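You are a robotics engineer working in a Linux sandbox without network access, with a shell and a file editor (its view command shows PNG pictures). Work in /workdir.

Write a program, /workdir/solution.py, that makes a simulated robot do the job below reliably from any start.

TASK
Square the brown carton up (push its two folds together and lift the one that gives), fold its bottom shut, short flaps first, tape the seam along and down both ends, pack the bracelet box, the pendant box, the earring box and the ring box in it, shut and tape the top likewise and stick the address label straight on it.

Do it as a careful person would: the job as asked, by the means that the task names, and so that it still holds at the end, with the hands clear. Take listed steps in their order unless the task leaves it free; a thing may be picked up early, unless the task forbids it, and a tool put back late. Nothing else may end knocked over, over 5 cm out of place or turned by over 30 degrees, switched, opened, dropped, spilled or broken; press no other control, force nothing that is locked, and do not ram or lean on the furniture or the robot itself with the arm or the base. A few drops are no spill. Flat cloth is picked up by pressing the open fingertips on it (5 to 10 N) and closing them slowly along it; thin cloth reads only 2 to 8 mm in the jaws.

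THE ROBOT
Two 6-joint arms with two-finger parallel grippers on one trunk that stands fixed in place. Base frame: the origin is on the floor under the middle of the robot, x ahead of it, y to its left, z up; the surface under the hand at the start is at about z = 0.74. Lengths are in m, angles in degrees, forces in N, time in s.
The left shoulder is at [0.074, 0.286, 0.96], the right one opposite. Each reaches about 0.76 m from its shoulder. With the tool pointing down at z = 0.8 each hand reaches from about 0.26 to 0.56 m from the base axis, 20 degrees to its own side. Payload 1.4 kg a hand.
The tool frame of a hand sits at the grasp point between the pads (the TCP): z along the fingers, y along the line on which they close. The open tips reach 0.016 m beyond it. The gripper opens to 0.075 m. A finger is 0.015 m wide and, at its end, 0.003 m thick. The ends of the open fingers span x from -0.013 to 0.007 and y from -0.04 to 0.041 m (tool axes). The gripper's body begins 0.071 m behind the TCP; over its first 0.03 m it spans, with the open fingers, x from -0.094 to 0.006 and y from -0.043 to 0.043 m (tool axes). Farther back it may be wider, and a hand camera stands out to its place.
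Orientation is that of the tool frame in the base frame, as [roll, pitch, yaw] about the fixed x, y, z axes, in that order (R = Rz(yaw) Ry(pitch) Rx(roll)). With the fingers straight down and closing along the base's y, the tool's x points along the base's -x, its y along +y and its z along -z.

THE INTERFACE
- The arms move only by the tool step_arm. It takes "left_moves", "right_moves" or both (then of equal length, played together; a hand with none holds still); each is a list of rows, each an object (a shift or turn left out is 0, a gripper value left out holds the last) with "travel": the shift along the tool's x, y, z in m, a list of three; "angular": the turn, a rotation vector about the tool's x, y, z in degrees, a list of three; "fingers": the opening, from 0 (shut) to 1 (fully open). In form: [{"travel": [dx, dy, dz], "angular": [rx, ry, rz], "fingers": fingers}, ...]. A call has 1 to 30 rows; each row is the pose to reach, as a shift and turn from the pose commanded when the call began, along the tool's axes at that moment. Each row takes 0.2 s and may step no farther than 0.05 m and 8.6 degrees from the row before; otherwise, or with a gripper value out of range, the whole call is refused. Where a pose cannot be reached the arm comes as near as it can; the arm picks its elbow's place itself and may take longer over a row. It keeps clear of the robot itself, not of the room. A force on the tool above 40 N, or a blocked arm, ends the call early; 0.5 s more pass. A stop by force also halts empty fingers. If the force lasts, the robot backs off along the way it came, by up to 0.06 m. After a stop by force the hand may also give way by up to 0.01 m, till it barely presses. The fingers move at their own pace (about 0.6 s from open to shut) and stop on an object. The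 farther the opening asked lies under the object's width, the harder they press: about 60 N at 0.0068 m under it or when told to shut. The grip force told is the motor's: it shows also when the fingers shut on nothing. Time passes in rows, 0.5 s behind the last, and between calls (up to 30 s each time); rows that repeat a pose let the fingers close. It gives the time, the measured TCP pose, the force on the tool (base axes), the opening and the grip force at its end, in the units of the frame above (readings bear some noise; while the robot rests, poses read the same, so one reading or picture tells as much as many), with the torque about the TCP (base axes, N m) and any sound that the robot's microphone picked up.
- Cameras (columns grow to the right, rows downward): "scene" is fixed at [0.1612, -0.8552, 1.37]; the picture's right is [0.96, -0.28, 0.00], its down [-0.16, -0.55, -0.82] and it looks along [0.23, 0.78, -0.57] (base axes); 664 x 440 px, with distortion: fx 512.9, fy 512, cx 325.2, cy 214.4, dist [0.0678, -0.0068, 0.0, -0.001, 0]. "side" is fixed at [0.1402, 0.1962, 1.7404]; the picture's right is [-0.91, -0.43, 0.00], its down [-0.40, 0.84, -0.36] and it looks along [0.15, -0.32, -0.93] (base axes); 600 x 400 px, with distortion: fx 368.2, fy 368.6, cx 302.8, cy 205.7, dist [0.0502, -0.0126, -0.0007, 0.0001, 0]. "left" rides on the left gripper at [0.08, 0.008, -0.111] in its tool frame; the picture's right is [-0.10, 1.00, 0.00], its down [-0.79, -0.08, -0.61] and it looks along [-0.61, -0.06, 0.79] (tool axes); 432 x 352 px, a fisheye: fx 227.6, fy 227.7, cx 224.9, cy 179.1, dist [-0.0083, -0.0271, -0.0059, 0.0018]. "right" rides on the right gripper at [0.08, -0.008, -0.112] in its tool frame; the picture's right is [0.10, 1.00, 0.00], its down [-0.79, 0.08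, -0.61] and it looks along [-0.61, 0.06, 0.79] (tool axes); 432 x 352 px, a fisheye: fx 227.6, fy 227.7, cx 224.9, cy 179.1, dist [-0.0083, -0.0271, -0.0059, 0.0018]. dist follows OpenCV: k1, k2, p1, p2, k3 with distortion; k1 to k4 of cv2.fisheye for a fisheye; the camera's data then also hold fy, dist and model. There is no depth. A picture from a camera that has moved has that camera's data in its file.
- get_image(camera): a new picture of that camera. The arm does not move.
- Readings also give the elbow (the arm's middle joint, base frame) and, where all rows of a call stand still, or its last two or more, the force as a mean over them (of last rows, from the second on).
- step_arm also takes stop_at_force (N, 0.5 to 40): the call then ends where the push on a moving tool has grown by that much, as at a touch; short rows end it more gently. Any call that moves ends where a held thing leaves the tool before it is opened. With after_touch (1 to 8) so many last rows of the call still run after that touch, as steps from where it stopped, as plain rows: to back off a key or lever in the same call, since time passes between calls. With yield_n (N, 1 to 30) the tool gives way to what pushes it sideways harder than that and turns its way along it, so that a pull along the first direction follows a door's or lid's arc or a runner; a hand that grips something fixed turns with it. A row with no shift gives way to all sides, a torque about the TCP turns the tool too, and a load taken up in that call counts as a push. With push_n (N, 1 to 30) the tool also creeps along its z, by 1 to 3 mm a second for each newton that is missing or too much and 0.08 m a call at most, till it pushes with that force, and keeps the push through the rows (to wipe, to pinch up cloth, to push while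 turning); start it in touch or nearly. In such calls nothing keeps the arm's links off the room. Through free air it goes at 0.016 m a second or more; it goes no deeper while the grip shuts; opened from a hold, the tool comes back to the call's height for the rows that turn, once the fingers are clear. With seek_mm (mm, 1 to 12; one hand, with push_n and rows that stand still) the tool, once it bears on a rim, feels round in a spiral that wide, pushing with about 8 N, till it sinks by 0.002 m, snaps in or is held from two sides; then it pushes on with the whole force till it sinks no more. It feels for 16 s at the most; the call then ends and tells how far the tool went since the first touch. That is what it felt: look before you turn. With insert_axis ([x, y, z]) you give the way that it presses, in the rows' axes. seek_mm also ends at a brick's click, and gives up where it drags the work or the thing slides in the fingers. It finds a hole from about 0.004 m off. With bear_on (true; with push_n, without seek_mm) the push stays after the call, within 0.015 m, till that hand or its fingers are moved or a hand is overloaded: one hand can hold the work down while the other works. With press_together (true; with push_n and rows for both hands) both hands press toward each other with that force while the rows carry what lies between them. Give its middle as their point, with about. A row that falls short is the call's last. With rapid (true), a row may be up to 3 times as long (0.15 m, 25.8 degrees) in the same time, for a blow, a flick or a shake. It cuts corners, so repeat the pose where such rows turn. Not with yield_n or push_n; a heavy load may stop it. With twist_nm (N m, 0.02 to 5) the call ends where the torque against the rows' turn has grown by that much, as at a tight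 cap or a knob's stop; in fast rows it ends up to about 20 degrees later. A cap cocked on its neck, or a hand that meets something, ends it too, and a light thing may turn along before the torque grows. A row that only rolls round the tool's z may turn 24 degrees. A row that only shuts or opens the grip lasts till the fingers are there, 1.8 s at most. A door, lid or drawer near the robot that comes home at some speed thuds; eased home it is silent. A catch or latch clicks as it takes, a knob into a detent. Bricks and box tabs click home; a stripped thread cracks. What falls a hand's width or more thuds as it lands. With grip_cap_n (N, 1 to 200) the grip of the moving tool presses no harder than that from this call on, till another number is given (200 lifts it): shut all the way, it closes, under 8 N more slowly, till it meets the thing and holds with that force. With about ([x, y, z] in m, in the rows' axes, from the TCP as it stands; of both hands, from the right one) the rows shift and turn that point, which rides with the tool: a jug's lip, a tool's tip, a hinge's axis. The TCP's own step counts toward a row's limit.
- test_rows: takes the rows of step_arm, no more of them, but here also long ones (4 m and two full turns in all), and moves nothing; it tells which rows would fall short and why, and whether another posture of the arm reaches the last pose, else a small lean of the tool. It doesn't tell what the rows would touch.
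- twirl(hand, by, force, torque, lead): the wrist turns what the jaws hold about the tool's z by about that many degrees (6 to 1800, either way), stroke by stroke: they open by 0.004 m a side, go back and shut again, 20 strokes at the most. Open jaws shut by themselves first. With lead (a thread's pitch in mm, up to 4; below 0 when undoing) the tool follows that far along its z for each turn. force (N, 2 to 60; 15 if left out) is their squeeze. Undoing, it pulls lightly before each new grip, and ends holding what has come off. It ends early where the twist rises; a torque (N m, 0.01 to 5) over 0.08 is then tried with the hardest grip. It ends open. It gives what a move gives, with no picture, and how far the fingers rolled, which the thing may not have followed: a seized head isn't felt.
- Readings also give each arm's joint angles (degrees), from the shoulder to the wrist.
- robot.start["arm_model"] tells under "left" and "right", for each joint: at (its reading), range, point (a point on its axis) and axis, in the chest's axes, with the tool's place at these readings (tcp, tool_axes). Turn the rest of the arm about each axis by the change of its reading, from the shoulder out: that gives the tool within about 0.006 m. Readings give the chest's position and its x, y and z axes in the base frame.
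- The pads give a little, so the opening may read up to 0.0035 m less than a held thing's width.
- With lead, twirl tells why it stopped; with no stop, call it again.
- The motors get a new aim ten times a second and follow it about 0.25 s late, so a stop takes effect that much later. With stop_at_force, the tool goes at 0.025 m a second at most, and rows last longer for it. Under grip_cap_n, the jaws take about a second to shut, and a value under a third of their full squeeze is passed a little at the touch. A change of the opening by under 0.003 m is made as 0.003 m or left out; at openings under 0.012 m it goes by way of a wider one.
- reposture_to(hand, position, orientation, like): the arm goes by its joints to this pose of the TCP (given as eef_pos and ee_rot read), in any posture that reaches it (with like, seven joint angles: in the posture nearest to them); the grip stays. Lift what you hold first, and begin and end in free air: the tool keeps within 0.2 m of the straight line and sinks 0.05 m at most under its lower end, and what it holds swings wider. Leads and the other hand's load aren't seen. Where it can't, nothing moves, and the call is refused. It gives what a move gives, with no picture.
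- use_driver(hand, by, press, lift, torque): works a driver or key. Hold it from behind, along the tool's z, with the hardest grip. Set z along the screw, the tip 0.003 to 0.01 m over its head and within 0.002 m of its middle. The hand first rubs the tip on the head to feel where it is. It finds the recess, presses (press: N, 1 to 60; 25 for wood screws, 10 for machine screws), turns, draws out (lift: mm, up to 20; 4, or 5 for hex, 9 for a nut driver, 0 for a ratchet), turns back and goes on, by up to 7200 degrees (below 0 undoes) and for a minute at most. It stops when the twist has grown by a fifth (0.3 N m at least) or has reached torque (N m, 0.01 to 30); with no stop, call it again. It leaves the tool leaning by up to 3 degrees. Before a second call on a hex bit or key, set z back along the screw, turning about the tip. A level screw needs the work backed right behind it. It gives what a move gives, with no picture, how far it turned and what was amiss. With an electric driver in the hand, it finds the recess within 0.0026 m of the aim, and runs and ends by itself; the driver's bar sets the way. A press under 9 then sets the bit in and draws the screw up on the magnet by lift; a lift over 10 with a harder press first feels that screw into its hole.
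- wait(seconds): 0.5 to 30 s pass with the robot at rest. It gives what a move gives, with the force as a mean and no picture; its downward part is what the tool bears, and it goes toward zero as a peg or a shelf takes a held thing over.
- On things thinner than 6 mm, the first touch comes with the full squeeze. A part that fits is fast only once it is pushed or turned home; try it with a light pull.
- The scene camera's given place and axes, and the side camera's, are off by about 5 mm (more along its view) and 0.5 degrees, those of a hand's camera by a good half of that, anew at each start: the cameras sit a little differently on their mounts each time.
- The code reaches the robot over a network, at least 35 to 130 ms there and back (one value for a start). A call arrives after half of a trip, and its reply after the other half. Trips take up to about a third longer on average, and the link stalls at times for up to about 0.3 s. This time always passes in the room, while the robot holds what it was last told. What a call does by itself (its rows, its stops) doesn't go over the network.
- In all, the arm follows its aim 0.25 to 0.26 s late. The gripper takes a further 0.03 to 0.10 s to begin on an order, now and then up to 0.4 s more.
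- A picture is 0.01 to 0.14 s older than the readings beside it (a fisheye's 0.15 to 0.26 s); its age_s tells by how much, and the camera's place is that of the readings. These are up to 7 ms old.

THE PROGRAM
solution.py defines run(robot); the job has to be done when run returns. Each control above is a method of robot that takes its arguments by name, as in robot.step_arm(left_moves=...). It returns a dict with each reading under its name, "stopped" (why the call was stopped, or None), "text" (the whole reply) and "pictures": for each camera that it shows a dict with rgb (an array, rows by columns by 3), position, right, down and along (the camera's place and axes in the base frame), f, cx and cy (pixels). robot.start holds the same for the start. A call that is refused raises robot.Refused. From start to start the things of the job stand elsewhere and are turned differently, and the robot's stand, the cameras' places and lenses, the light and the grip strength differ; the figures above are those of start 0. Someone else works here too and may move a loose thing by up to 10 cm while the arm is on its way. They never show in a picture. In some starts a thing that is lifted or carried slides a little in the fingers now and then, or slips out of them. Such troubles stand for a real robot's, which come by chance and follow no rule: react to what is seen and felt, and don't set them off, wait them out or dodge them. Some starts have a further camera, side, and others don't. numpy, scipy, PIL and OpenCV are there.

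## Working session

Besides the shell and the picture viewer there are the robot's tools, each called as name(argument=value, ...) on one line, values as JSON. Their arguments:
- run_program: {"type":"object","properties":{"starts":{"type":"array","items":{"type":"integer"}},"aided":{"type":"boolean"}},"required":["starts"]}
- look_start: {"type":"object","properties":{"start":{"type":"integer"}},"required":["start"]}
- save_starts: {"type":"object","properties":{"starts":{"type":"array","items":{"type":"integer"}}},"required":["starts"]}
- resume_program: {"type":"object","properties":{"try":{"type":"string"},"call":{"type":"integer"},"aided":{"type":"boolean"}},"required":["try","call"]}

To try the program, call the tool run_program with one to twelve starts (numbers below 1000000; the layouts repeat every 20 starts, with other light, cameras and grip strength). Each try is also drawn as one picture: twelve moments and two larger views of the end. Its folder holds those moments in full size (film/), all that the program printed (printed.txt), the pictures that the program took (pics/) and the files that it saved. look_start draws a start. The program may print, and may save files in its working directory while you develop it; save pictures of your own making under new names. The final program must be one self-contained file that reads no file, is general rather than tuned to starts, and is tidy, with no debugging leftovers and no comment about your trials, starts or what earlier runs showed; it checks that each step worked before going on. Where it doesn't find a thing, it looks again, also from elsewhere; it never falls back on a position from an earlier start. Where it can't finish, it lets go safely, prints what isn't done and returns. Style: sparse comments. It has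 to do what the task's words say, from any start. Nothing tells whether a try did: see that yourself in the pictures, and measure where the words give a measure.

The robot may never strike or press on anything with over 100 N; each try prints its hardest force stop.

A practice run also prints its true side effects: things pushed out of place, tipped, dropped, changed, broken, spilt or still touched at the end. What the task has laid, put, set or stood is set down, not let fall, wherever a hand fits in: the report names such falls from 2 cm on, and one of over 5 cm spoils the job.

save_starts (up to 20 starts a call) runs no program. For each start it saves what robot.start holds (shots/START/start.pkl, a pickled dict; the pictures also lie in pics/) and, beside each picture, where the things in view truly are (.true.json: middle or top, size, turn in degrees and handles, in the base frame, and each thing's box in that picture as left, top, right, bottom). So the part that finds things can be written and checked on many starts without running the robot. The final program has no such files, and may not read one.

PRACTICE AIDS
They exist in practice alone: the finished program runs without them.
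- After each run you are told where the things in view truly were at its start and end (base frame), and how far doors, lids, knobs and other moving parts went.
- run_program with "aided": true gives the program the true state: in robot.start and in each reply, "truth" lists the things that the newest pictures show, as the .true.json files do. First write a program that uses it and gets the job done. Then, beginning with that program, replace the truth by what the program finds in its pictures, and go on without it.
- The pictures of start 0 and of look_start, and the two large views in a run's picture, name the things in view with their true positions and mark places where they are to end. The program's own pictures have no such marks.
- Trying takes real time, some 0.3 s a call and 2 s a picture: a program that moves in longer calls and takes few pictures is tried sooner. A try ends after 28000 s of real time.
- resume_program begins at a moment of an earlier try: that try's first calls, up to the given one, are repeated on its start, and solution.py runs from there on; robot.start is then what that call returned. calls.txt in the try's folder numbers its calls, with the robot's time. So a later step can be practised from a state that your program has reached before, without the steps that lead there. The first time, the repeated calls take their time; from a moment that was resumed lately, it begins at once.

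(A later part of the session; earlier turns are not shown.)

```bash
cd /workdir; cat src/base.py src/arms.py
```

```text
from contextlib import suppress
from copy import copy
from functools import lru_cache

import cv2
import numpy as np
from scipy import ndimage
from scipy.optimize import least_squares
from scipy.sparse.csgraph import dijkstra
from scipy.spatial.transform import Rotation as Rot

TABLE = 0.74
X, Y, Z = np.eye(3)
HANDS = ('left', 'right')
STIFFNESS = np.array([95.0, 95.0, 95.0, 29.0, 14.0, 13.0])
PLAY = np.array([0.15, 0.1, 0.0, 0.2, 0.3, 0.35])
DRAG = np.array([[0.5, 0.97, 0.87, 0.93, 0.9, 0.85], [0.45, 1.25, 1.17, 1.0, 0.87, 0.75]])


class Failed(Exception):
    pass


def require(condition, trouble):
    if not condition:
        raise Failed(trouble)


def vec(*a):
    return np.array(a, float)


def unit(v):
    return np.asarray(v, float) / np.linalg.norm(v)


def turn(axis, deg):
    return cv2.Rodrigues(unit(axis) * np.radians(deg))[0]


def rotvec(R):
    return Rot.from_matrix(R).as_rotvec(degrees=True)


def wrap(a, period=360.0):
    return (a + period / 2) % period - period / 2


def frame(R=np.eye(3), p=(0, 0, 0)):
    T = np.eye(4)
    T[:3, :3], T[:3, 3] = R, p
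    return T


def inv(T):
    return frame(T[:3, :3].T, -T[:3, :3].T @ T[:3, 3])


def at(T, pts):
    return np.asarray(pts, float) @ T[:3, :3].T + T[:3, 3]


def shifted(T, d):
    return frame(T[:3, :3], T[:3, 3] + d)


def tool(p, z, x):
    """Tool pose with the fingers along z and the camera side towards x."""
    z = unit(z)
    x = unit(np.asarray(x, float) - z * np.dot(x, z))
    return frame(np.column_stack([x, np.cross(z, x), z]), p)


def blend(A, B, s):
    w = Rot.from_matrix(A[:3, :3].T @ B[:3, :3]).as_rotvec()
    return frame(A[:3, :3] @ Rot.from_rotvec(w * s).as_matrix(), A[:3, 3] + s * (B[:3, 3] - A[:3, 3]))


def apart(A, B):
    return np.linalg.norm(A[:3, 3] - B[:3, 3]), np.linalg.norm(rotvec(A[:3, :3].T @ B[:3, :3]))


def close(A, B, metres, degrees):
    return (apart(A, B) < vec(metres, degrees)).all()


def on_table(x, y, yaw):
    return frame(turn(Z, yaw), (x, y, TABLE))


def yaw_of(T):
    return np.degrees(np.arctan2(T[1, 0], T[0, 0]))


def fingertip(S, p, z, x):
    """As tool, in the axes of S, for the ends of the fingers."""
    T = S @ tool(p, z, x)
    return shifted(T, -0.016 * T[:3, 2])


def carried(T, pts):
    return pts @ np.swapaxes(T[..., :3, :3], -1, -2) + T[..., None, :3, 3]


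def block(x, y, z):
    return np.array([(a, b, c) for a in x for b in y for c in z], float)


def cuboid(size):
    return block(*np.outer(size, (-0.5, 0.5)))


def skin(pieces, step=0.02):
    """Points along the edges of convex pieces with eight corners."""
    pts = []
    for piece in pieces:
        for i, p in enumerate(piece):
            for j in (i ^ 1, i ^ 2, i ^ 4):
                if i < j:
                    pts += list(np.linspace(p, piece[j], 2 + int(np.linalg.norm(piece[j] - p) / step)))
    pts = np.array(pts)
    return pts[np.unique(np.round(pts / (0.5 * step)), axis=0, return_index=True)[1]]


def solid(T, *size):
    return inv(T), vec(*size) / 2


def around(T, pts):
    """The block in the axes of T that holds some points given in them."""
    return solid(T @ frame(p=(pts.min(0) + pts.max(0)) / 2), *np.ptp(pts, axis=0))


def gap_to(pts, solids, most=0.06):
    """Signed distance, up to most, from points (any leading shape) to the nearest of some blocks."""
    flat = pts.reshape(-1, 3)
    gap, columns = np.full(len(flat), most), np.ascontiguousarray(flat.T)
    for T, half in solids:
        middle, reach = inv(T)[:3, 3], half @ np.abs(T[:3, :3]) + most
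        near = np.flatnonzero(np.abs(columns[2] - middle[2]) < reach[2])
        for i in (1, 0):
            near = near[np.abs(columns[i, near] - middle[i]) < reach[i]]
        d = np.abs(T[:3, :3] @ columns[:, near] + T[:3, 3:]) - half[:, None]
        gap[near] = np.minimum(gap[near], np.sqrt((np.maximum(d, 0) ** 2).sum(0)) + np.minimum(d.max(0), 0))
    return gap.reshape(pts.shape[:-1])


class Kinematics:
    JOINTS = [0, 1, 3, 4, 5, 6]

    def __init__(self, model, chest):
        pick = lambda key: np.array(model[key], float)[self.JOINTS]
        self.q0, self.limits = pick('at'), pick('range')
        self.points = pick('point') + chest
        self.axes = np.array([unit(a) for a in pick('axis')])
        axes = Rot.from_matrix(np.array(model['tool_axes']).T).as_matrix()
        self.tcp = frame(axes, np.array(model['tcp']) + chest)
        self.cross = [np.cross(np.eye(3), a) for a in self.axes]
        level = vec(0, 0, 90, 0, 90, 0)
        p, T = self.joint_places(level), self.forward(level)
        self.shoulder, self.upper, self.fore, self.neck = p[1] - p[0], p[2, 2] - p[1, 2], p[3] - p[2], p[4, 0] - p[3, 0]
        self.hand = (T[:3, 3] - p[3] - self.neck * X) @ T[:3, :3]

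    def chain(self, q):
        T, links = np.eye(4), []
        for K, p, a in zip(self.cross, self.points, np.radians(q - self.q0)):
            R = np.eye(3) + np.sin(a) * K + (1 - np.cos(a)) * K @ K
            T = T @ frame(R, p - R @ p)
            links.append(T)
        return links

    def forward(self, q):
        return self.chain(q)[-1] @ self.tcp

    def joint_places(self, q):
        return np.array([at(L, p) for L, p in zip(self.chain(q), self.points)])

    def jacobian(self, q):
        links = self.chain(q)
        T = links[-1] @ self.tcp
        axes = np.array([L[:3, :3] @ a for L, a in zip(links, self.axes)])
        points = np.array([at(L, p) for L, p in zip(links, self.points)])
        return T, np.vstack([np.cross(axes, T[:3, 3] - points).T, axes.T])

    def posed(self, q):
        """Tool poses, and the places of shoulder, elbow, wrist bend and wrist, for joint angles of any leading shape."""
        q, side = np.radians(q)[..., None], self.axes[0, 2]
        bearing, lean, yaw, roll = side * q[..., 0, :], q[..., 1, :], side * (np.pi / 2 - q[..., 4, :]), side * q[..., 5, :]
        fore = lean + q[..., 2, :] - np.pi / 2
        pitch = fore + q[..., 3, :]
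        out = X * np.cos(bearing) + Y * np.sin(bearing)
        along = lambda t: out * np.cos(t) - Z * np.sin(t)
        over = lambda t: along(t - np.pi / 2)
        shoulder = self.points[0] + out * self.shoulder[0] + Z * self.shoulder[2]
        elbow = shoulder + self.upper * over(lean)
        bend = elbow + self.fore[0] * along(fore) + self.fore[2] * over(fore)
        wrist = bend + self.neck * along(pitch)
        z = along(pitch) * np.cos(yaw) + np.cross(Z, out) * np.sin(yaw)
        x = -over(pitch) * np.cos(roll) - np.cross(z, over(pitch)) * np.sin(roll)
        T = np.zeros(z.shape[:-1] + (4, 4))
        T[..., :3, :], T[..., 3, 3] = np.stack([x, np.cross(z, x), z, wrist + self.hand[0] * x + self.hand[2] * z], -1), 1
        links = [shoulder, elbow, bend - self.fore[0] * along(fore), bend, wrist, wrist + 0.05 * over(pitch)]
        return T, np.stack(links, -2)

    def solve(self, T, offset=0.0):
        """Joint angles for poses (any leading shape), and how many degrees are left to the nearest joint limit."""
        x, z = T[..., :3, 0], T[..., :3, 2]
        wrist = T[..., :3, 3] - self.hand[0] * x - self.hand[2] * z - self.points[0]
        bearing = np.arctan2(wrist[..., 1], wrist[..., 0])
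        c, s = np.cos(bearing), np.sin(bearing)
        out, across = c * z[..., 0] + s * z[..., 1], c * z[..., 1] - s * z[..., 0]
        pitch, yaw = np.arctan2(-z[..., 2], out), np.arcsin(np.clip(across, -1, 1))
        up = np.stack([c * np.sin(pitch), s * np.sin(pitch), np.cos(pitch)], -1)
        roll = np.arctan2((T[..., :3, 1] * up).sum(-1), -(x * up).sum(-1))
        r = np.hypot(wrist[..., 0], wrist[..., 1]) - self.neck * np.cos(pitch) - self.shoulder[0]
        h = wrist[..., 2] + self.neck * np.sin(pitch) - self.shoulder[2]
        a, b = self.upper, np.hypot(self.fore[0], self.fore[2])
        stretch = (r * r + h * h - a * a - b * b) / (2 * a * b)
        bend = np.arccos(np.clip(stretch, -1, 1))
        lean = np.arctan2(r, h) - np.arctan2(b * np.sin(bend), a + b * np.cos(bend))
        elbow = bend + np.arctan2(self.fore[2], self.fore[0])
        side = self.axes[0, 2]
        q = np.degrees(np.stack([side * bearing, lean, elbow, pitch - lean - elbow + np.pi / 2,
                                 np.pi / 2 - side * yaw, side * roll], -1))
        room = np.minimum(q - offset - self.limits[:, 0], self.limits[:, 1] - q + offset).min(-1)
        return q, np.minimum(room, (0.96 - stretch) * 100)


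class View:
    """One picture with its camera model; T is the camera's pose (right, down, along)."""

    def __init__(self, pic):
        self.rgb = np.ascontiguousarray(pic['rgb'])
        R = np.column_stack([pic['right'], pic['down'], pic['along']])
        self.T = frame(Rot.from_matrix(R).as_matrix(), pic['position'])
        self.f = vec(pic['f'], pic.get('fy', pic['f']))
        self.c = vec(pic['cx'], pic['cy'])
        self.dist = np.array(pic.get('dist', np.zeros(5)), float)
        self.fisheye = pic.get('model') == 'fisheye'
        self.tints, self.doubt = {}, 1.5

    def project(self, pts, T=None):
        p = at(inv(self.T if T is None else T), pts)
        k = self.dist
        if self.fisheye:
            r = np.maximum(np.hypot(p[..., 0], p[..., 1]), 1e-9)
            t = np.minimum(np.arctan2(r, p[..., 2]), 1.35)
            s = t * t
            xy = p[..., :2] * (t * (1 + s * (k[0] + s * (k[1] + s * (k[2] + s * k[3])))) / r)[..., None]
        else:
            x, y = (p[..., i] / np.maximum(p[..., 2], 1e-3) for i in (0, 1))
            s = np.minimum(x * x + y * y, 2.0)
            g = 1 + s * (k[0] + s * (k[1] + s * k[4]))
            xy = np.stack([x * g + 2 * k[2] * x * y + k[3] * (s + 2 * x * x),
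                           y * g + 2 * k[3] * x * y + k[2] * (s + 2 * y * y)], -1)
        return xy * self.f + self.c
class Arms:
    """Moves the hands by true poses, making up for the joints' offsets, friction and softness."""

    def __init__(self, robot):
        self.robot, self.reply = robot, robot.start
        start = robot.start
        self.kin = {h: Kinematics(start['arm_model'][h], vec(*start['chest position'])) for h in HANDS}
        self.offset = {h: np.zeros(6) for h in HANDS}
        self.mount = {h: inv(self.read(h)) @ View(start['pictures'][h]).T for h in HANDS}
        self.fixed = {c: View(p).T for c, p in start['pictures'].items() if c not in HANDS}
        self.given = {**self.mount, **self.fixed}
        self.drag = {h: DRAG.copy() for h in HANDS}
        self.heading = {h: np.zeros(6) for h in HANDS}
        self.load = dict.fromkeys(HANDS, (0.0, Z))
        self.sent, self.aim, self.push, self.trim, self.heard = {}, {}, {}, {}, []
        for hand in HANDS:
            self.rest(hand)

    def rest(self, hand):
        self.sent[hand] = self.read(hand)
        self.aim[hand] = self.joints(hand)
        self.push[hand] = np.zeros(6)
        self.trim[hand] = np.zeros(6)

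    def read(self, hand):
        R = Rot.from_euler('xyz', self.reply[hand + '_ee_rot'], degrees=True).as_matrix()
        return frame(R, self.reply[hand + '_eef_pos'])

    def motors(self, hand):
        return np.array(self.reply[hand + '_joint angles'])[Kinematics.JOINTS]

    def joints(self, hand):
        return self.motors(hand) + self.offset[hand] - PLAY * self.heading[hand]

    def pose(self, hand):
        return self.kin[hand].forward(self.joints(hand))

    def told(self, hand):
        return self.kin[hand].forward(self.aim[hand])

    def width(self, hand):
        return self.reply[hand + '_grip_width']

    def holds(self, hand, thickness):
        return max(0.001, thickness - 0.006) < self.width(hand) < thickness + 0.005

    def look(self, camera):
        view = View(self.robot.get_image(camera=camera)['pictures'][camera])
        view.name, view.readings = camera, {h: (self.joints(h) - self.offset[h], self.width(h)) for h in HANDS}
        return self.placed(view)

    def placed(self, view):
        """The view with its camera and the arms where the present calibration puts them."""
        view.hands = {h: (q + self.offset[h], opening) for h, (q, opening) in view.readings.items()}
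        name = view.name
        view.T = self.kin[name].forward(view.hands[name][0]) @ self.mount[name] if name in HANDS else self.fixed[name]
        return view

    def resync(self, hand):
        """Makes the commanded pose known again after a stop; the hand has to be in free air."""
        T = self.read(hand)
        self.reply = self.robot.reposture_to(hand=hand, position=self.reply[hand + '_eef_pos'],
                                             orientation=self.reply[hand + '_ee_rot'], like=self.reply[hand + '_joint angles'])
        self.rest(hand)
        self.sent[hand] = T

    def wait(self, seconds=0.5):
        self.reply = self.robot.wait(seconds=seconds)

    def solve(self, hand, goal):
        return self.kin[hand].solve(goal, self.offset[hand])

    def commands(self, hand, path, push):
        """For each point of a joint path: the point, the joints' headings and the pose to ask of the motors."""
        kin, heading, reached, out = self.kin[hand], self.heading[hand], self.joints(hand), []
        for i, q in enumerate(path):
            moving = np.abs(q - reached) > 0.15
            heading, reached = np.where(moving, np.sign(q - reached), heading), np.where(moving, q, reached)
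            self.trim[hand] = self.trim[hand] * np.exp(-np.abs(q - (path[i - 1] if i else self.aim[hand])).max() / 25)
            wrench = self.push[hand] + (push - self.push[hand]) * (i + 1) / len(path)
            T, J = kin.jacobian(q)
            weight, centre = self.load[hand]
            wrench = wrench + weight * np.r_[Z, np.cross(T[:3, :3] @ centre, Z)]
            motor = q - self.offset[hand] + self.trim[hand] + np.degrees(J.T @ wrench / STIFFNESS)
            motor += heading * (PLAY + np.where(heading > 0, *self.drag[hand]))
            out.append((q, heading, kin.forward(np.clip(motor, kin.limits[:, 0] + 0.5, kin.limits[:, 1] - 0.5))))
        self.push[hand] = push
        return out

    def play(self, paths, fingers=None, push=None, **options):
        """Runs lists of joint angles, one a row, while the force or wrench that a hand exerts changes to push."""
        n = max(len(p) for p in paths.values())
        push = {h: np.r_[push[h], 0, 0, 0][:6] if push and h in push else self.push[h] for h in paths}
        plan = {h: self.commands(h, p + p[-1:] * (n - len(p)), push[h]) for h, p in paths.items()}
        rows, last = [], dict(self.sent)
        for i in range(n):
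            parts = 1 + int(max(max(apart(last[h], plan[h][i][2]) / vec(0.048, 8.2)) for h in paths))
            rows += [{h: (*plan[h][i][:2], blend(last[h], plan[h][i][2], (k + 1) / parts)) for h in paths}
                     for k in range(parts)]
            last = {h: plan[h][i][2] for h in paths}
        while rows:
            count = len(rows) if len(rows) <= 30 else min(30, len(rows) - 6)
            count = next((i for i in range(1, count) for h in paths if apart(self.sent[h], rows[i][h][2])[1] > 160), count)
            now, rows = rows[:count], rows[count:]
            moves = {}
            for hand in paths:
                steps = [inv(self.sent[hand]) @ row[hand][2] for row in now]
                moves[hand + '_moves'] = [{'travel': D[:3, 3].tolist(), 'angular': rotvec(D[:3, :3]).tolist()}
                                          for D in steps]
                if fingers and hand in fingers:
                    moves[hand + '_moves'][0]['fingers'] = float(np.clip(fingers[hand] / 0.075, 0, 1))
            self.reply = self.robot.step_arm(**moves, **options)
            self.heard += [line for line in self.reply['text'].splitlines() if line.startswith('heard')]
            for hand in paths:
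                self.aim[hand], self.heading[hand], self.sent[hand] = now[-1][hand]
            stop = self.reply['stopped'] or next((k for k in self.reply if 'out of reach' in k), None)
            if stop:
                for hand in paths:
                    self.rest(hand)
                raise Failed(stop)

    def learn(self, hand, rate=0.25):
        """Refines the joints' friction from where a move through free air has ended."""
        error = np.clip((self.aim[hand] - self.joints(hand)) * self.heading[hand], -0.6, 0.6)
        self.drag[hand] += rate * error * np.array([self.heading[hand] > 0, self.heading[hand] < 0])

    def correct(self, *hands):
        """Carries what the last move through free air fell short by into the following moves."""
        for hand in hands:
            self.trim[hand] = self.trim[hand] + 0.8 * np.clip(self.aim[hand] - self.joints(hand), -2, 2)

    def settle(self, *hands, within=0.003):
        """Brings hands in free air nearer to where they were told to be."""
        for _ in range(3):
            off = [h for h in hands if apart(self.pose(h), self.told(h))[0] > within]
            if off:
                self.correct(*off)
                self.play({h: [self.aim[h]] * 2 for h in off})

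    def go(self, speed=0.2, spin=35.0, fingers=None, hold=0, **options):
        """Moves one or both hands through waypoints, side by side, at speed (m/s) and spin (deg/s)."""
        ways = {h: options.pop(h) for h in HANDS if h in options}
        ways = {h: [self.told(h)] + (list(w) if isinstance(w, list) else [w]) for h, w in ways.items()}
        legs = max(len(w) for w in ways.values()) - 1
        ways = {h: w + w[-1:] * (legs + 1 - len(w)) for h, w in ways.items()}
        cost = [max(max(apart(w[i], w[i + 1]) / vec(speed, spin)) for w in ways.values()) / 0.2 + 1e-6
                for i in range(legs)]
        ends = np.r_[0, np.cumsum(cost)]
        marks = np.interp(np.linspace(0, ends[-1], int(np.ceil(ends[-1])) + 1)[1:], ends, np.arange(legs + 1))
        index = np.minimum(marks.astype(int), legs - 1)
        paths = {}
        for hand, w in ways.items():
            path, slack = self.solve(hand, np.array([blend(w[i], w[i + 1], s - i) for i, s in zip(index, marks)]))
            require(slack.min() > -3, f'the {hand} arm cannot reach that far')
            paths[hand] = list(path) + [path[-1]] * hold
        if fingers is not None and not isinstance(fingers, dict):
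            fingers = dict.fromkeys(ways, fingers)
        self.play(paths, fingers, **options)

    def swing(self, rate=40.0, fingers=None, hold=0, **goals):
        """Moves straight in joint space to joint angles, or through a list of them."""
        paths = {}
        for hand, way in goals.items():
            path = [self.aim[hand]]
            for q in way if isinstance(way, list) else [way]:
                n = 1 + int(np.abs((q - path[-1]) * vec(1.3, 1.3, 1, 1, 1, 0.8)).max() / rate / 0.2)
                path += list(np.linspace(path[-1], q, n + 1)[1:])
            paths[hand] = path[1:] + path[-1:] * hold
        if fingers is not None and not isinstance(fingers, dict):
            fingers = dict.fromkeys(goals, fingers)
        self.play(paths, fingers)

    def grip(self, hand, opening, most=200):
        self.play({hand: [self.aim[hand]] * (1 if most == 200 else 5)}, {hand: opening}, grip_cap_n=most)

    def press(self, **forces):
        """Changes the downward force (N) of hands that stay where they are."""
        self.play({h: [self.aim[h]] * 3 for h in forces}, push={h: -f * Z for h, f in forces.items()})
```

```bash
cd /workdir; cat src/vision.py src/things.py src/seeing.py
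```

```text
def bilinear(image, px):
    m = px.astype(np.float32)
    return cv2.remap(image, m[..., 0], m[..., 1], cv2.INTER_LINEAR, borderMode=cv2.BORDER_CONSTANT, borderValue=np.nan)


def nudge(T, d):
    """T shifted by d[:3] (m) and turned by d[3:] (degrees) about its own origin."""
    return frame(Rot.from_rotvec(d[3:], degrees=True).as_matrix() @ T[:3, :3], T[:3, 3] + d[:3])


def hand_shape(opening):
    """Convex pieces of a hand in its tool frame."""
    pieces = [block((-0.094, 0.007), (-0.045, 0.045), (-0.1, -0.071)),
              block((-0.075, -0.014), (-0.03, 0.03), (-0.21, -0.1)),
              block((0.068, 0.103), (-0.02, 0.02), (-0.142, -0.105)),
              block((-0.015, 0.07), (-0.012, 0.012), (-0.145, -0.125))]
    for side in (-1, 1):
        y = lambda thick: side * (opening / 2 + vec(0, thick))
        pieces.append(np.vstack([block((-0.006, 0.007), y(0.003), (0.016,)), block((-0.056, 0.007), y(0.028), (-0.05,))]))
        pieces.append(block((-0.094, 0.007), side * (opening / 2 + vec(-0.015, 0.028)), (-0.072, -0.05)))
    return pieces


def silhouette(view, pieces, grow=0):
    mask = np.zeros(view.rgb.shape[:2], np.uint8)
    for piece in pieces:
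        s = np.linspace(0, 1, 5)[:, None, None, None]
        pts = (s * piece[:, None] + (1 - s) * piece[None]).reshape(-1, 3)
        local = at(inv(view.T), pts)
        pts = pts[local[:, 2] > 0.25 * np.linalg.norm(local, axis=1)]
        if len(pts) > 2:
            cv2.fillConvexPoly(mask, cv2.convexHull(np.round(view.project(pts)).astype(np.int32)), 1)
    return cv2.dilate(mask, np.ones((2 * grow + 1,) * 2, np.uint8)) > 0


def robot_mask(arms, view):
    """Pixels that the robot hides, or that lie outside a fisheye's circle."""
    pieces = []
    for hand, (q, opening) in view.hands.items():
        kin = arms.kin[hand]
        if hand == view.name:
            shape = hand_shape(opening)
            pieces += [at(view.T @ inv(arms.mount[hand]), p) for p in shape[:2] + shape[4:]]
            continue
        pieces += [at(kin.forward(q), p) for p in hand_shape(opening)]
        joints = kin.joint_places(q)
        cube = block(*[(-0.042, 0.042)] * 3)
        pieces += [np.vstack([a + cube, b + cube]) for a, b in zip(joints, joints[1:])]
    mask = silhouette(view, pieces, 4)
    if view.fisheye:
        v, u = np.indices(mask.shape)
        mask |= np.hypot((u - view.c[0]) / view.f[0], (v - view.c[1]) / view.f[1]) > 0.97
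    return mask


def brownness(arms, view):
    rgb = cv2.GaussianBlur(view.rgb.astype(np.float32), (0, 0), 0.6)
    image = rgb[..., 0] - rgb[..., 2]
    image[robot_mask(arms, view)] = np.nan
    return image


def samples(segments, step=0.006):
    pts, dirs = [], []
    for p, q in np.asarray(segments, float):
        n = max(1, int(np.linalg.norm(q - p) / step))
        pts.append(p + np.outer((np.arange(n) + 0.5) / n, q - p))
        dirs.append(np.tile(unit(q - p), (n, 1)))
    return np.vstack(pts), np.vstack(dirs)


def find_edges(image, px, normals, reach):
    """Where the image falls most steeply along each normal, and by how much."""
    s = np.arange(-reach - 1, reach + 1.01, 0.5)
    profile = bilinear(image, px[:, None] + normals[:, None] * s[None, :, None])
    fall = np.nan_to_num(profile[:, :-4] - profile[:, 4:])
    k, i = np.clip((fall * (1 - 0.3 * (s[2:-2] / reach) ** 2)).argmax(1), 1, fall.shape[1] - 2), np.arange(len(px))
    a, b, c = fall[i, k - 1], fall[i, k], fall[i, k + 1]
    shift = s[k + 2] + 0.25 * np.clip((a - c) / np.minimum(a - 2 * b + c, -1e-6), -2, 2)
    return px + normals * shift[:, None], b * (a != 0) * (c != 0)


def locate_camera(view, image, pts, dirs, reaches=(30, 20, 12, 7, 4, 3)):
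    """Corrects a camera's pose from a known anticlockwise outline; returns it, its information and the share found."""
    d, scale = np.zeros(6), vec(0.02, 0.02, 0.02, 5, 5, 5)
    for reach in reaches:
        px = view.project(pts, nudge(view.T, d))
        t = view.project(pts + 0.001 * dirs, nudge(view.T, d)) - px
        normals = np.column_stack([-t[:, 1], t[:, 0]]) / np.linalg.norm(t, axis=1, keepdims=True)
        found, strength = find_edges(image, px, normals, reach)
        ok = strength > max(3, 0.3 * np.percentile(strength, 80))
        miss = lambda d: np.r_[((view.project(pts[ok], nudge(view.T, d)) - found[ok]) * normals[ok]).sum(1), 0.5 * d / scale]
        fit = least_squares(miss, d, loss='soft_l1' if reach > 7 else 'cauchy', f_scale=max(reach / 8, 0.5),
                            x_scale=scale, max_nfev=15)
        d = fit.x
    return nudge(view.T, d), fit.jac.T @ fit.jac, np.sum(np.abs(fit.fun[:-6]) < 1) / len(pts)


def flat_outline():
    corners = [(-0.0975, -0.119), (0.2385, -0.119), (0.2385, -0.05), (0.2415, -0.046), (0.2415, 0.046), (0.2385, 0.05),
               (0.2385, 0.119), (-0.0975, 0.119), (-0.0975, 0.05), (-0.1005, 0.044), (-0.1005, -0.044), (-0.0975, -0.05)]
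    segments = [((*p, 0), (*q, 0)) for p, q in zip(corners, corners[1:] + corners[:1]) if np.hypot(*np.subtract(p, q)) > 0.02]
    pts, dirs = samples(segments)
    pts[:, 2] = np.interp(pts[:, 0], (-0.1, 0.04), (0.0065, 0.0115))
    return pts, dirs


def twist(A, B):
    return np.r_[A[:3, 3] - B[:3, 3], rotvec(A[:3, :3] @ B[:3, :3].T)]


def calibrate(arms, sightings, flat):
    """Joint offsets, camera places and the flat carton's pose that best explain the cameras' poses relative to it."""
    names = list(HANDS) + list(arms.fixed)
    spread = np.r_[0.05, 0.05, 10, [0.7, 0.7, 0.7, 3, 3, 3] * 2, [0.002] * 3 + [0.3] * 3, [0.002] * 3 + [0.3] * 3,
                   ([0.005] * 3 + [0.5] * 3) * len(arms.fixed)]
    weights = []
    for name, q, _, information in sightings:
        noise = np.linalg.inv(information) * 2 + np.diag(vec(0.001, 0.001, 0.001, 0.1, 0.1, 0.1) ** 2)
        if name in HANDS:
            T, J = arms.kin[name].jacobian(q)
            J[:3] += np.cross(J[3:].T, T[:3, :3] @ arms.mount[name][:3, 3]).T
            J[:3] *= np.pi / 180
            noise += J @ np.diag(vec(0.1, 0.15, 0.15, 0.3, 0.3, 0.5) ** 2) @ J.T
        weights.append(np.linalg.cholesky(np.linalg.inv(noise)).T)

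    def unpack(x):
        x = x * spread
        cameras = {n: nudge(arms.given[n], x[15 + 6 * i:21 + 6 * i]) for i, n in enumerate(names)}
        return on_table(*(x[:3] + (*flat[:2, 3], yaw_of(flat)))), dict(left=x[3:9], right=x[9:15]), cameras

    def miss(x):
        carton, offset, cameras = unpack(x)
        errors = []
        for (name, q, seen, _), W in zip(sightings, weights):
            T = arms.kin[name].forward(q + offset[name]) @ cameras[name] if name in HANDS else cameras[name]
            errors.append(W @ twist(T, carton @ seen))
        return np.r_[np.concatenate(errors), x]

    rough = least_squares(miss, np.zeros(len(spread)), loss='soft_l1', f_scale=2.0, max_nfev=6)
    fit = least_squares(miss, rough.x, loss='cauchy', f_scale=3.0, max_nfev=20)
    flat, offset, cameras = unpack(fit.x)
    for hand in HANDS:
        arms.aim[hand] = arms.aim[hand] + offset[hand] - arms.offset[hand]
        arms.offset[hand], arms.mount[hand] = offset[hand], cameras[hand]
    arms.fixed = {c: cameras[c] for c in arms.fixed}
    return flat
LONG, WIDE, FLAP, BOARD = 0.2, 0.14, 0.0715, 0.0035
HALF = vec(0.1035, 0.1195, 0.0735)
HIGH, LOW, FLOOR, FEEDER = 0.1675, 0.098, 0.0075, 0.075
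BOXES = {'bracelet box': (0.12, 0.042, 0.026), 'pendant box': (0.08, 0.056, 0.03),
         'earring box': (0.066, 0.052, 0.028), 'ring box': (0.05, 0.05, 0.038)}
TINTS = {'carton': lambda u, v, l: np.minimum(2 * u + 0.1, -v) / 0.25,
         'tape gun': lambda u, v, l: (u - 0.15) / 0.3,
         'bracelet box': lambda u, v, l: (-u - 0.7 * np.abs(v)) / 0.2,
         'pendant box': lambda u, v, l: (v - np.maximum(u, 0) - 0.04) / 0.13,
         'earring box': lambda u, v, l: (l - 0.05) / 0.3 * (np.hypot(u, v) < 0.25),
         'ring box': lambda u, v, l: (u + 1.5 * np.minimum(v, 0)) / 0.35,
         'label': lambda u, v, l: (l + 0.1) / 0.4 * (np.hypot(u, v) < 0.25),
         'table': lambda u, v, l: np.minimum(2 - np.hypot(u, v) / 0.09, 5 - np.abs(l + 0.2) / 0.1)}


def plates(skew=90.0, mouth=(0, 0, 0, 0), foot=(0, 0, 0, 0)):
    """Pose and size of each wall and its two flaps, seen from the wall that lies on the table; the mouth is towards -y."""
    parts, corner = [], vec(-LONG / 2, 0, BOARD)
    for k in range(4):
        length, half = ((LONG, 0.048), (WIDE, 0.044))[k % 2]
        R = turn(Y, -(skew * (k % 2) + 180 * (k // 2)))
        wall = frame(R, corner + R @ vec(length / 2, 0, -BOARD / 2))
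        corner = corner + R[:, 0] * length
        parts.append((wall, vec(length, 2 * half, BOARD)))
        for side, folds in ((-1, mouth), (1, foot)):
            crease = frame(turn(X, side * folds[k]), (0, side * half, 0))
            parts.append((wall @ crease @ frame(p=(0, side * FLAP / 2, 0)), vec(length - 0.005, FLAP, BOARD)))
    return parts


class Thing:
    """Something made of blocks (pose, size), whose shape may depend on settings that are known to within spread."""
    spread, turns = (), range(-60, 61, 15)

    def __init__(self, name, T, settings=()):
        self.name, self.T, self.settings = name, T, vec(*settings)

    def moved(self, T, settings=None):
        thing = copy(self)
        thing.T, thing.settings = T, self.settings if settings is None else vec(*settings)
        return thing

    def corners(self):
        return np.vstack([at(P, cuboid(size)) for P, size in self.shape(*self.settings)])

    def extent(self):
        """Corners of the blocks that the arms have to keep off."""
        corners = np.vstack([self.corners(), (0, 0, 0)])
        return [block(*zip(corners.min(0), corners.max(0)))]

    def bulk(self):
        return [around(self.T, piece) for piece in self.extent()]


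class Lying(Thing):
    """The carton, flat or opened, on one of its long walls."""
    spread = (10,)

    def __init__(self, T, skew, taped=False):
        super().__init__('carton', T, [skew])
        self.taped = taped

    def shape(self, skew):
        return plates(skew, foot=[90 * self.taped] * 4)


class Standing(Thing):
    """The carton, mouth up, on its open lower flaps (HIGH) or on its taped bottom (LOW)."""
    spread = (3, 4, 4, 4, 4)

    def __init__(self, T, height, folds=(0, 0, 0, 0)):
        super().__init__('carton', T, [90, *folds])
        self.height = height

    def shape(self, skew, *folds):
        middle = vec(0, 0, BOARD) + turn(Y, -skew) @ X * WIDE / 2
        upright = frame(turn(X, -90), (0, 0, self.height - 0.048)) @ frame(p=-middle)
        return [(upright @ P, size) for P, size in plates(skew, folds, [90 * (self.height == LOW)] * 4)]

    @property
    def mouth(self):
        return self.T @ frame(p=self.height * Z)

    @property
    def folds(self):
        return self.settings[1:]

    def folded(self, angles):
        return self.moved(self.T, [self.settings[0]] + [angles.get(k, a) for k, a in enumerate(self.folds)])


class Box(Thing):
    turns = range(-90, 90, 15)

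    def __init__(self, name, T, size):
        super().__init__(name, T)
        self.size = vec(*size)

    def shape(self):
        shown = 0.002 if self.name == 'earring box' else self.size[2]  # its sides look like the table
        return [(frame(p=(0, 0, self.size[2] - shown / 2)), vec(*self.size[:2], shown))]


class Gun(Thing):
    turns = range(-180, 180, 15)

    def shape(self):
        roll = [(frame(turn(Z, a), (0.033, 0.0075, 0.029)), vec(0.109, 0.0292, 0.048)) for a in range(0, 180, 30)]
        handle = frame(p=(-0.093, -0.018, 0.029)), vec(0.12, 0.022, 0.03)
        return roll + [handle]

    def extent(self):
        return [block((-0.153, -0.02), (-0.03, -0.006), (0.012, 0.046)), block((-0.018, 0.084), (-0.045, 0.06), (0, 0.058)),
                block((0.084, 0.154), (-0.063, -0.015), (0, 0.058))]


class Label(Thing):
    """Its x runs from the end that hangs over the feeder to the end that sticks on it."""

    def __init__(self, T, height):
        super().__init__('label', T)
        self.height = height

    def shape(self):
        return [(frame(p=(0, 0, self.height - 0.0005)), vec(0.1, 0.06, 0.001))]


class Feeder(Thing):
    def shape(self):
        return [(frame(p=(0.033, 0, FEEDER / 2)), vec(0.118, 0.12, FEEDER))]
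GRID = np.stack(np.meshgrid(np.arange(0.1, 0.76, 0.01), np.arange(-0.66, 0.42, 0.01), TABLE, indexing='ij'), -1)[:, :, 0]


def pixels(image, px):
    """Nearest pixels; those outside the picture count as hidden."""
    u, v = (np.clip(np.round(px[..., i]), 0, image.shape[1 - i] - 1).astype(int) for i in (0, 1))
    return image[v, u]


def colours(view, hidden, table):
    """Redness, blueness and lightness of each pixel against the table's, and the table's colour in this picture."""
    r, g, b = np.log(cv2.GaussianBlur(view.rgb.astype(np.float32), (0, 0), 0.7) + 8).transpose(2, 0, 1)
    image = np.dstack([r - g, b - g, g])
    image[hidden] = image[[0, -1]] = image[:, [0, -1]] = np.nan
    seen = pixels(image, view.project(GRID[18:50, 14:92].reshape(-1, 3)))
    for _ in range(4):
        alike = seen[np.hypot(*(seen - table)[:, :2].T) < 0.09]
        if len(alike) > 60:
            table = np.median(alike, axis=0)
    return image - table.astype(np.float32), table


def tint(view, name):
    """How much (0 to 1) each pixel has the colour of the named thing; NaN where the robot is in the way."""
    if name not in view.tints:
        view.tints[name] = np.clip(TINTS[name](*view.colours.transpose(2, 0, 1)), 0, 1).astype(np.float32)
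    return view.tints[name]


def tint_at(views, name, pts):
    """The mean tint, over views and the last axis of some points; hidden ones count for little."""
    values = np.concatenate([pixels(tint(view, name), view.project(pts)) for view in views], -1)
    return np.nansum(values, -1) / (np.isfinite(values).sum(-1) + 0.2 * pts.shape[-2])


def hits(eye, pts, solids):
    """Whether the rays from eye through some points meet any of some blocks."""
    met = np.zeros(pts.shape[:-1], bool)
    for T, half in solids:
        origin, ray = at(T, eye), (pts - eye) @ T[:3, :3].T + 1e-12
        a, b = (-half - origin) / ray, (half - origin) / ray
        met |= np.minimum(a, b).max(-1).clip(0) < np.maximum(a, b).min(-1)
    return met


class Outline:
    """Points along the edges of a thing's blocks."""

    def __init__(self, thing, inset=0.0):
        parts, rows = thing.shape(*thing.settings), []
        step = np.clip(np.ptp(thing.corners(), axis=0).max() / 25, 0.004, 0.01)
        for i, (_, size) in enumerate(parts):
            for axis in np.flatnonzero(size > step):
                ticks, n = [(-0.5, 0.5)] * 3, int(size[axis] / step)
                ticks[axis] = (np.arange(n) + 0.5) / n - 0.5
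                rows += [(i, axis, *p) for p in block(*ticks) * np.maximum(size - 2 * inset, 0)]
        rows = np.array(rows)
        self.owner, self.axis, self.local = rows[:, 0].astype(int), rows[:, 1].astype(int), rows[:, 2:]

    def placed(self, thing):
        """The points, their edges' directions and the blocks, for the thing as it lies."""
        parts = [(thing.T @ P, size) for P, size in thing.shape(*thing.settings)]
        poses = np.array([P for P, _ in parts])
        pts = carried(poses[self.owner], self.local[:, None])[:, 0]
        return pts, poses[self.owner, :3, self.axis], [solid(P, *size) for P, size in parts]


def inside_points(thing):
    pts = Outline(thing, 0.007).placed(thing.moved(np.eye(4)))[0]
    pts = pts[np.unique(np.round(pts / (0.012, 0.012, 0.06)), axis=0, return_index=True)[1]]
    return pts[np.random.default_rng(0).permutation(len(pts))[:40]]


def contour(view, pts, dirs, solids, others):
    """Which edge points lie on the silhouette, clear of other things, and their outward normals in the picture."""
    eye = view.T[:3, 3]
    aside = np.cross(pts - eye, dirs)
    aside /= np.linalg.norm(aside, axis=1, keepdims=True) + 1e-12
    inside = hits(eye, pts + aside * vec(-0.006, -0.0008, 0.0008, 0.006)[:, None, None], solids).astype(int)
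    outward = vec(1, 1, -1, -1) @ inside / 2
    keep = np.flatnonzero(np.abs(outward) == 1)
    keep = keep[~hits(eye, pts[keep], [(T, half + 0.004) for T, half in others])]
    px = view.project(pts[keep])
    along = view.project(pts[keep] + 0.001 * dirs[keep]) - px
    normals = along[:, ::-1] * (-1, 1) / (np.linalg.norm(along, axis=1, keepdims=True) + 1e-12)
    out = view.project(pts[keep] + 0.001 * (outward[:, None] * aside)[keep]) - px
    return keep, normals * np.sign((normals * out).sum(1, keepdims=True))


def fit(thing, views, others, pivot=None):
    """The thing shifted and turned in the xy plane of pivot, and set, so that its silhouettes match the pictures.

    It is given the share of its edges that were found, how much of its colour shows, and a doubt (m) about its place."""
    pivot = thing.T if pivot is None else pivot
    outline, spread = Outline(thing), vec(0.03, 0.03, 20, *thing.spread)
    n = len(spread)

    def varied(x):
        d = x[:n] * spread
        return thing.moved(pivot @ frame(turn(Z, d[2]), (d[0], d[1], 0)) @ inv(pivot) @ thing.T, thing.settings + d[3:])

    x = np.zeros(n + 2 * len(views))
    for reach in (0.022, 0.014, 0.008, 0.005, 0.004):
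        pts, dirs, solids = outline.placed(varied(x))
        nudged = np.array([outline.placed(varied(x + 0.02 * e))[0] for e in np.eye(n, len(x))])
        rows = [np.zeros((0, len(x) + 3))]
        for j, view in enumerate(views):
            keep, normals = contour(view, pts, dirs, solids, others)
            image, px = tint(view, thing.name), view.project(pts[keep])
            shown = np.isfinite([pixels(image, px + s * normals) for s in (-4, 0, 4)]).all(0)
            if shown.sum() < 6:
                continue
            keep, normals, px = keep[shown], normals[shown], px[shown]
            scale = view.f[0] / np.median(np.linalg.norm(pts[keep] - view.T[:3, 3], axis=1))
            slack, own = view.doubt * np.hypot(0.001 * scale, 0.003 * view.f[0]), slice(n + 2 * j, n + 2 * j + 2)
            J = np.zeros((len(keep), len(x)))
            J[:, :n], J[:, own] = ((view.project(nudged[:, keep]) - px) * normals).sum(-1).T / 0.02, slack * normals
            px = px + slack * x[own]
            found, strength = find_edges(image, px, normals, max(3, round(reach * scale)))
            noise = max(0.8, 0.001 * scale)
            weight = (strength > 0.18) * min(1, 30 / len(keep))
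            rows.append(np.column_stack([J / noise, ((found - px) * normals).sum(1) / noise, weight, strength > 0.18]))
        rows = np.vstack(rows)
        J, (miss, weight, strong), step = rows[:, :-3], rows[:, -3:].T, np.zeros(len(x))
        for width in np.geomspace(500 * reach, max(1.2, 120 * reach), 5):
            weighted = J.T * weight / (1 + ((miss - J @ step) / width) ** 2)
            information = weighted @ J + np.eye(len(x))
            step = np.linalg.solve(information, weighted @ miss - x)
        x = x + step
    found = varied(x)
    found.share = strong @ (np.abs(miss - J @ step) < 2) / (len(miss) + 6) - 0.01 * np.mean(x ** 2)
    found.colour = tint_at(views, thing.name, at(found.T, inside_points(found)))
    lever = np.ptp(thing.corners(), axis=0).max() / 2
    found.doubt = np.sqrt(np.diag(np.linalg.inv(information))[:3] @ (spread[:3] * (1, 1, np.radians(lever))) ** 2)
    return found


def hunt(thing, views, spots, count=3):
    """The likeliest few poses of a thing, of those at some spots, by its colour there and round it."""
    inner = inside_points(thing)
    low, high = thing.corners().min(0) - 0.014, thing.corners().max(0) + 0.014
    outer = block(*np.linspace(low[:2], high[:2], 5).T, (low[2] + 0.014,))
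    outer = outer[((outer[:, :2] == low[:2]) | (outer[:, :2] == high[:2])).any(1)]
    core = tint_at(views, thing.name, spots[:, None] + block((-0.013, 0.013), (-0.013, 0.013), (inner[:, 2].mean(),)))
    spots = spots[core >= 0.6 * core.max()]
    spots = spots[::1 + len(spots) // 500]
    poses = np.array([[frame(turn(Z, yaw_of(thing.T) + a)) for a in thing.turns]] * len(spots))
    poses[..., :3, 3] = spots[:, None]
    poses = poses.reshape(-1, 4, 4)
    scores = tint_at(views, thing.name, carried(poses, inner)) - 0.8 * tint_at(views, thing.name, carried(poses, outer))
    likely = []
    for _ in range(count):
        T = poses[scores.argmax()]
        likely.append(thing.moved(T))
        near = np.linalg.norm(poses[:, :3, 3] - T[:3, 3], axis=1) < 0.035
        scores[near & (np.abs(poses[:, :3, 0] @ T[:3, 0]) > 0.85)] = -1
    return likely
```

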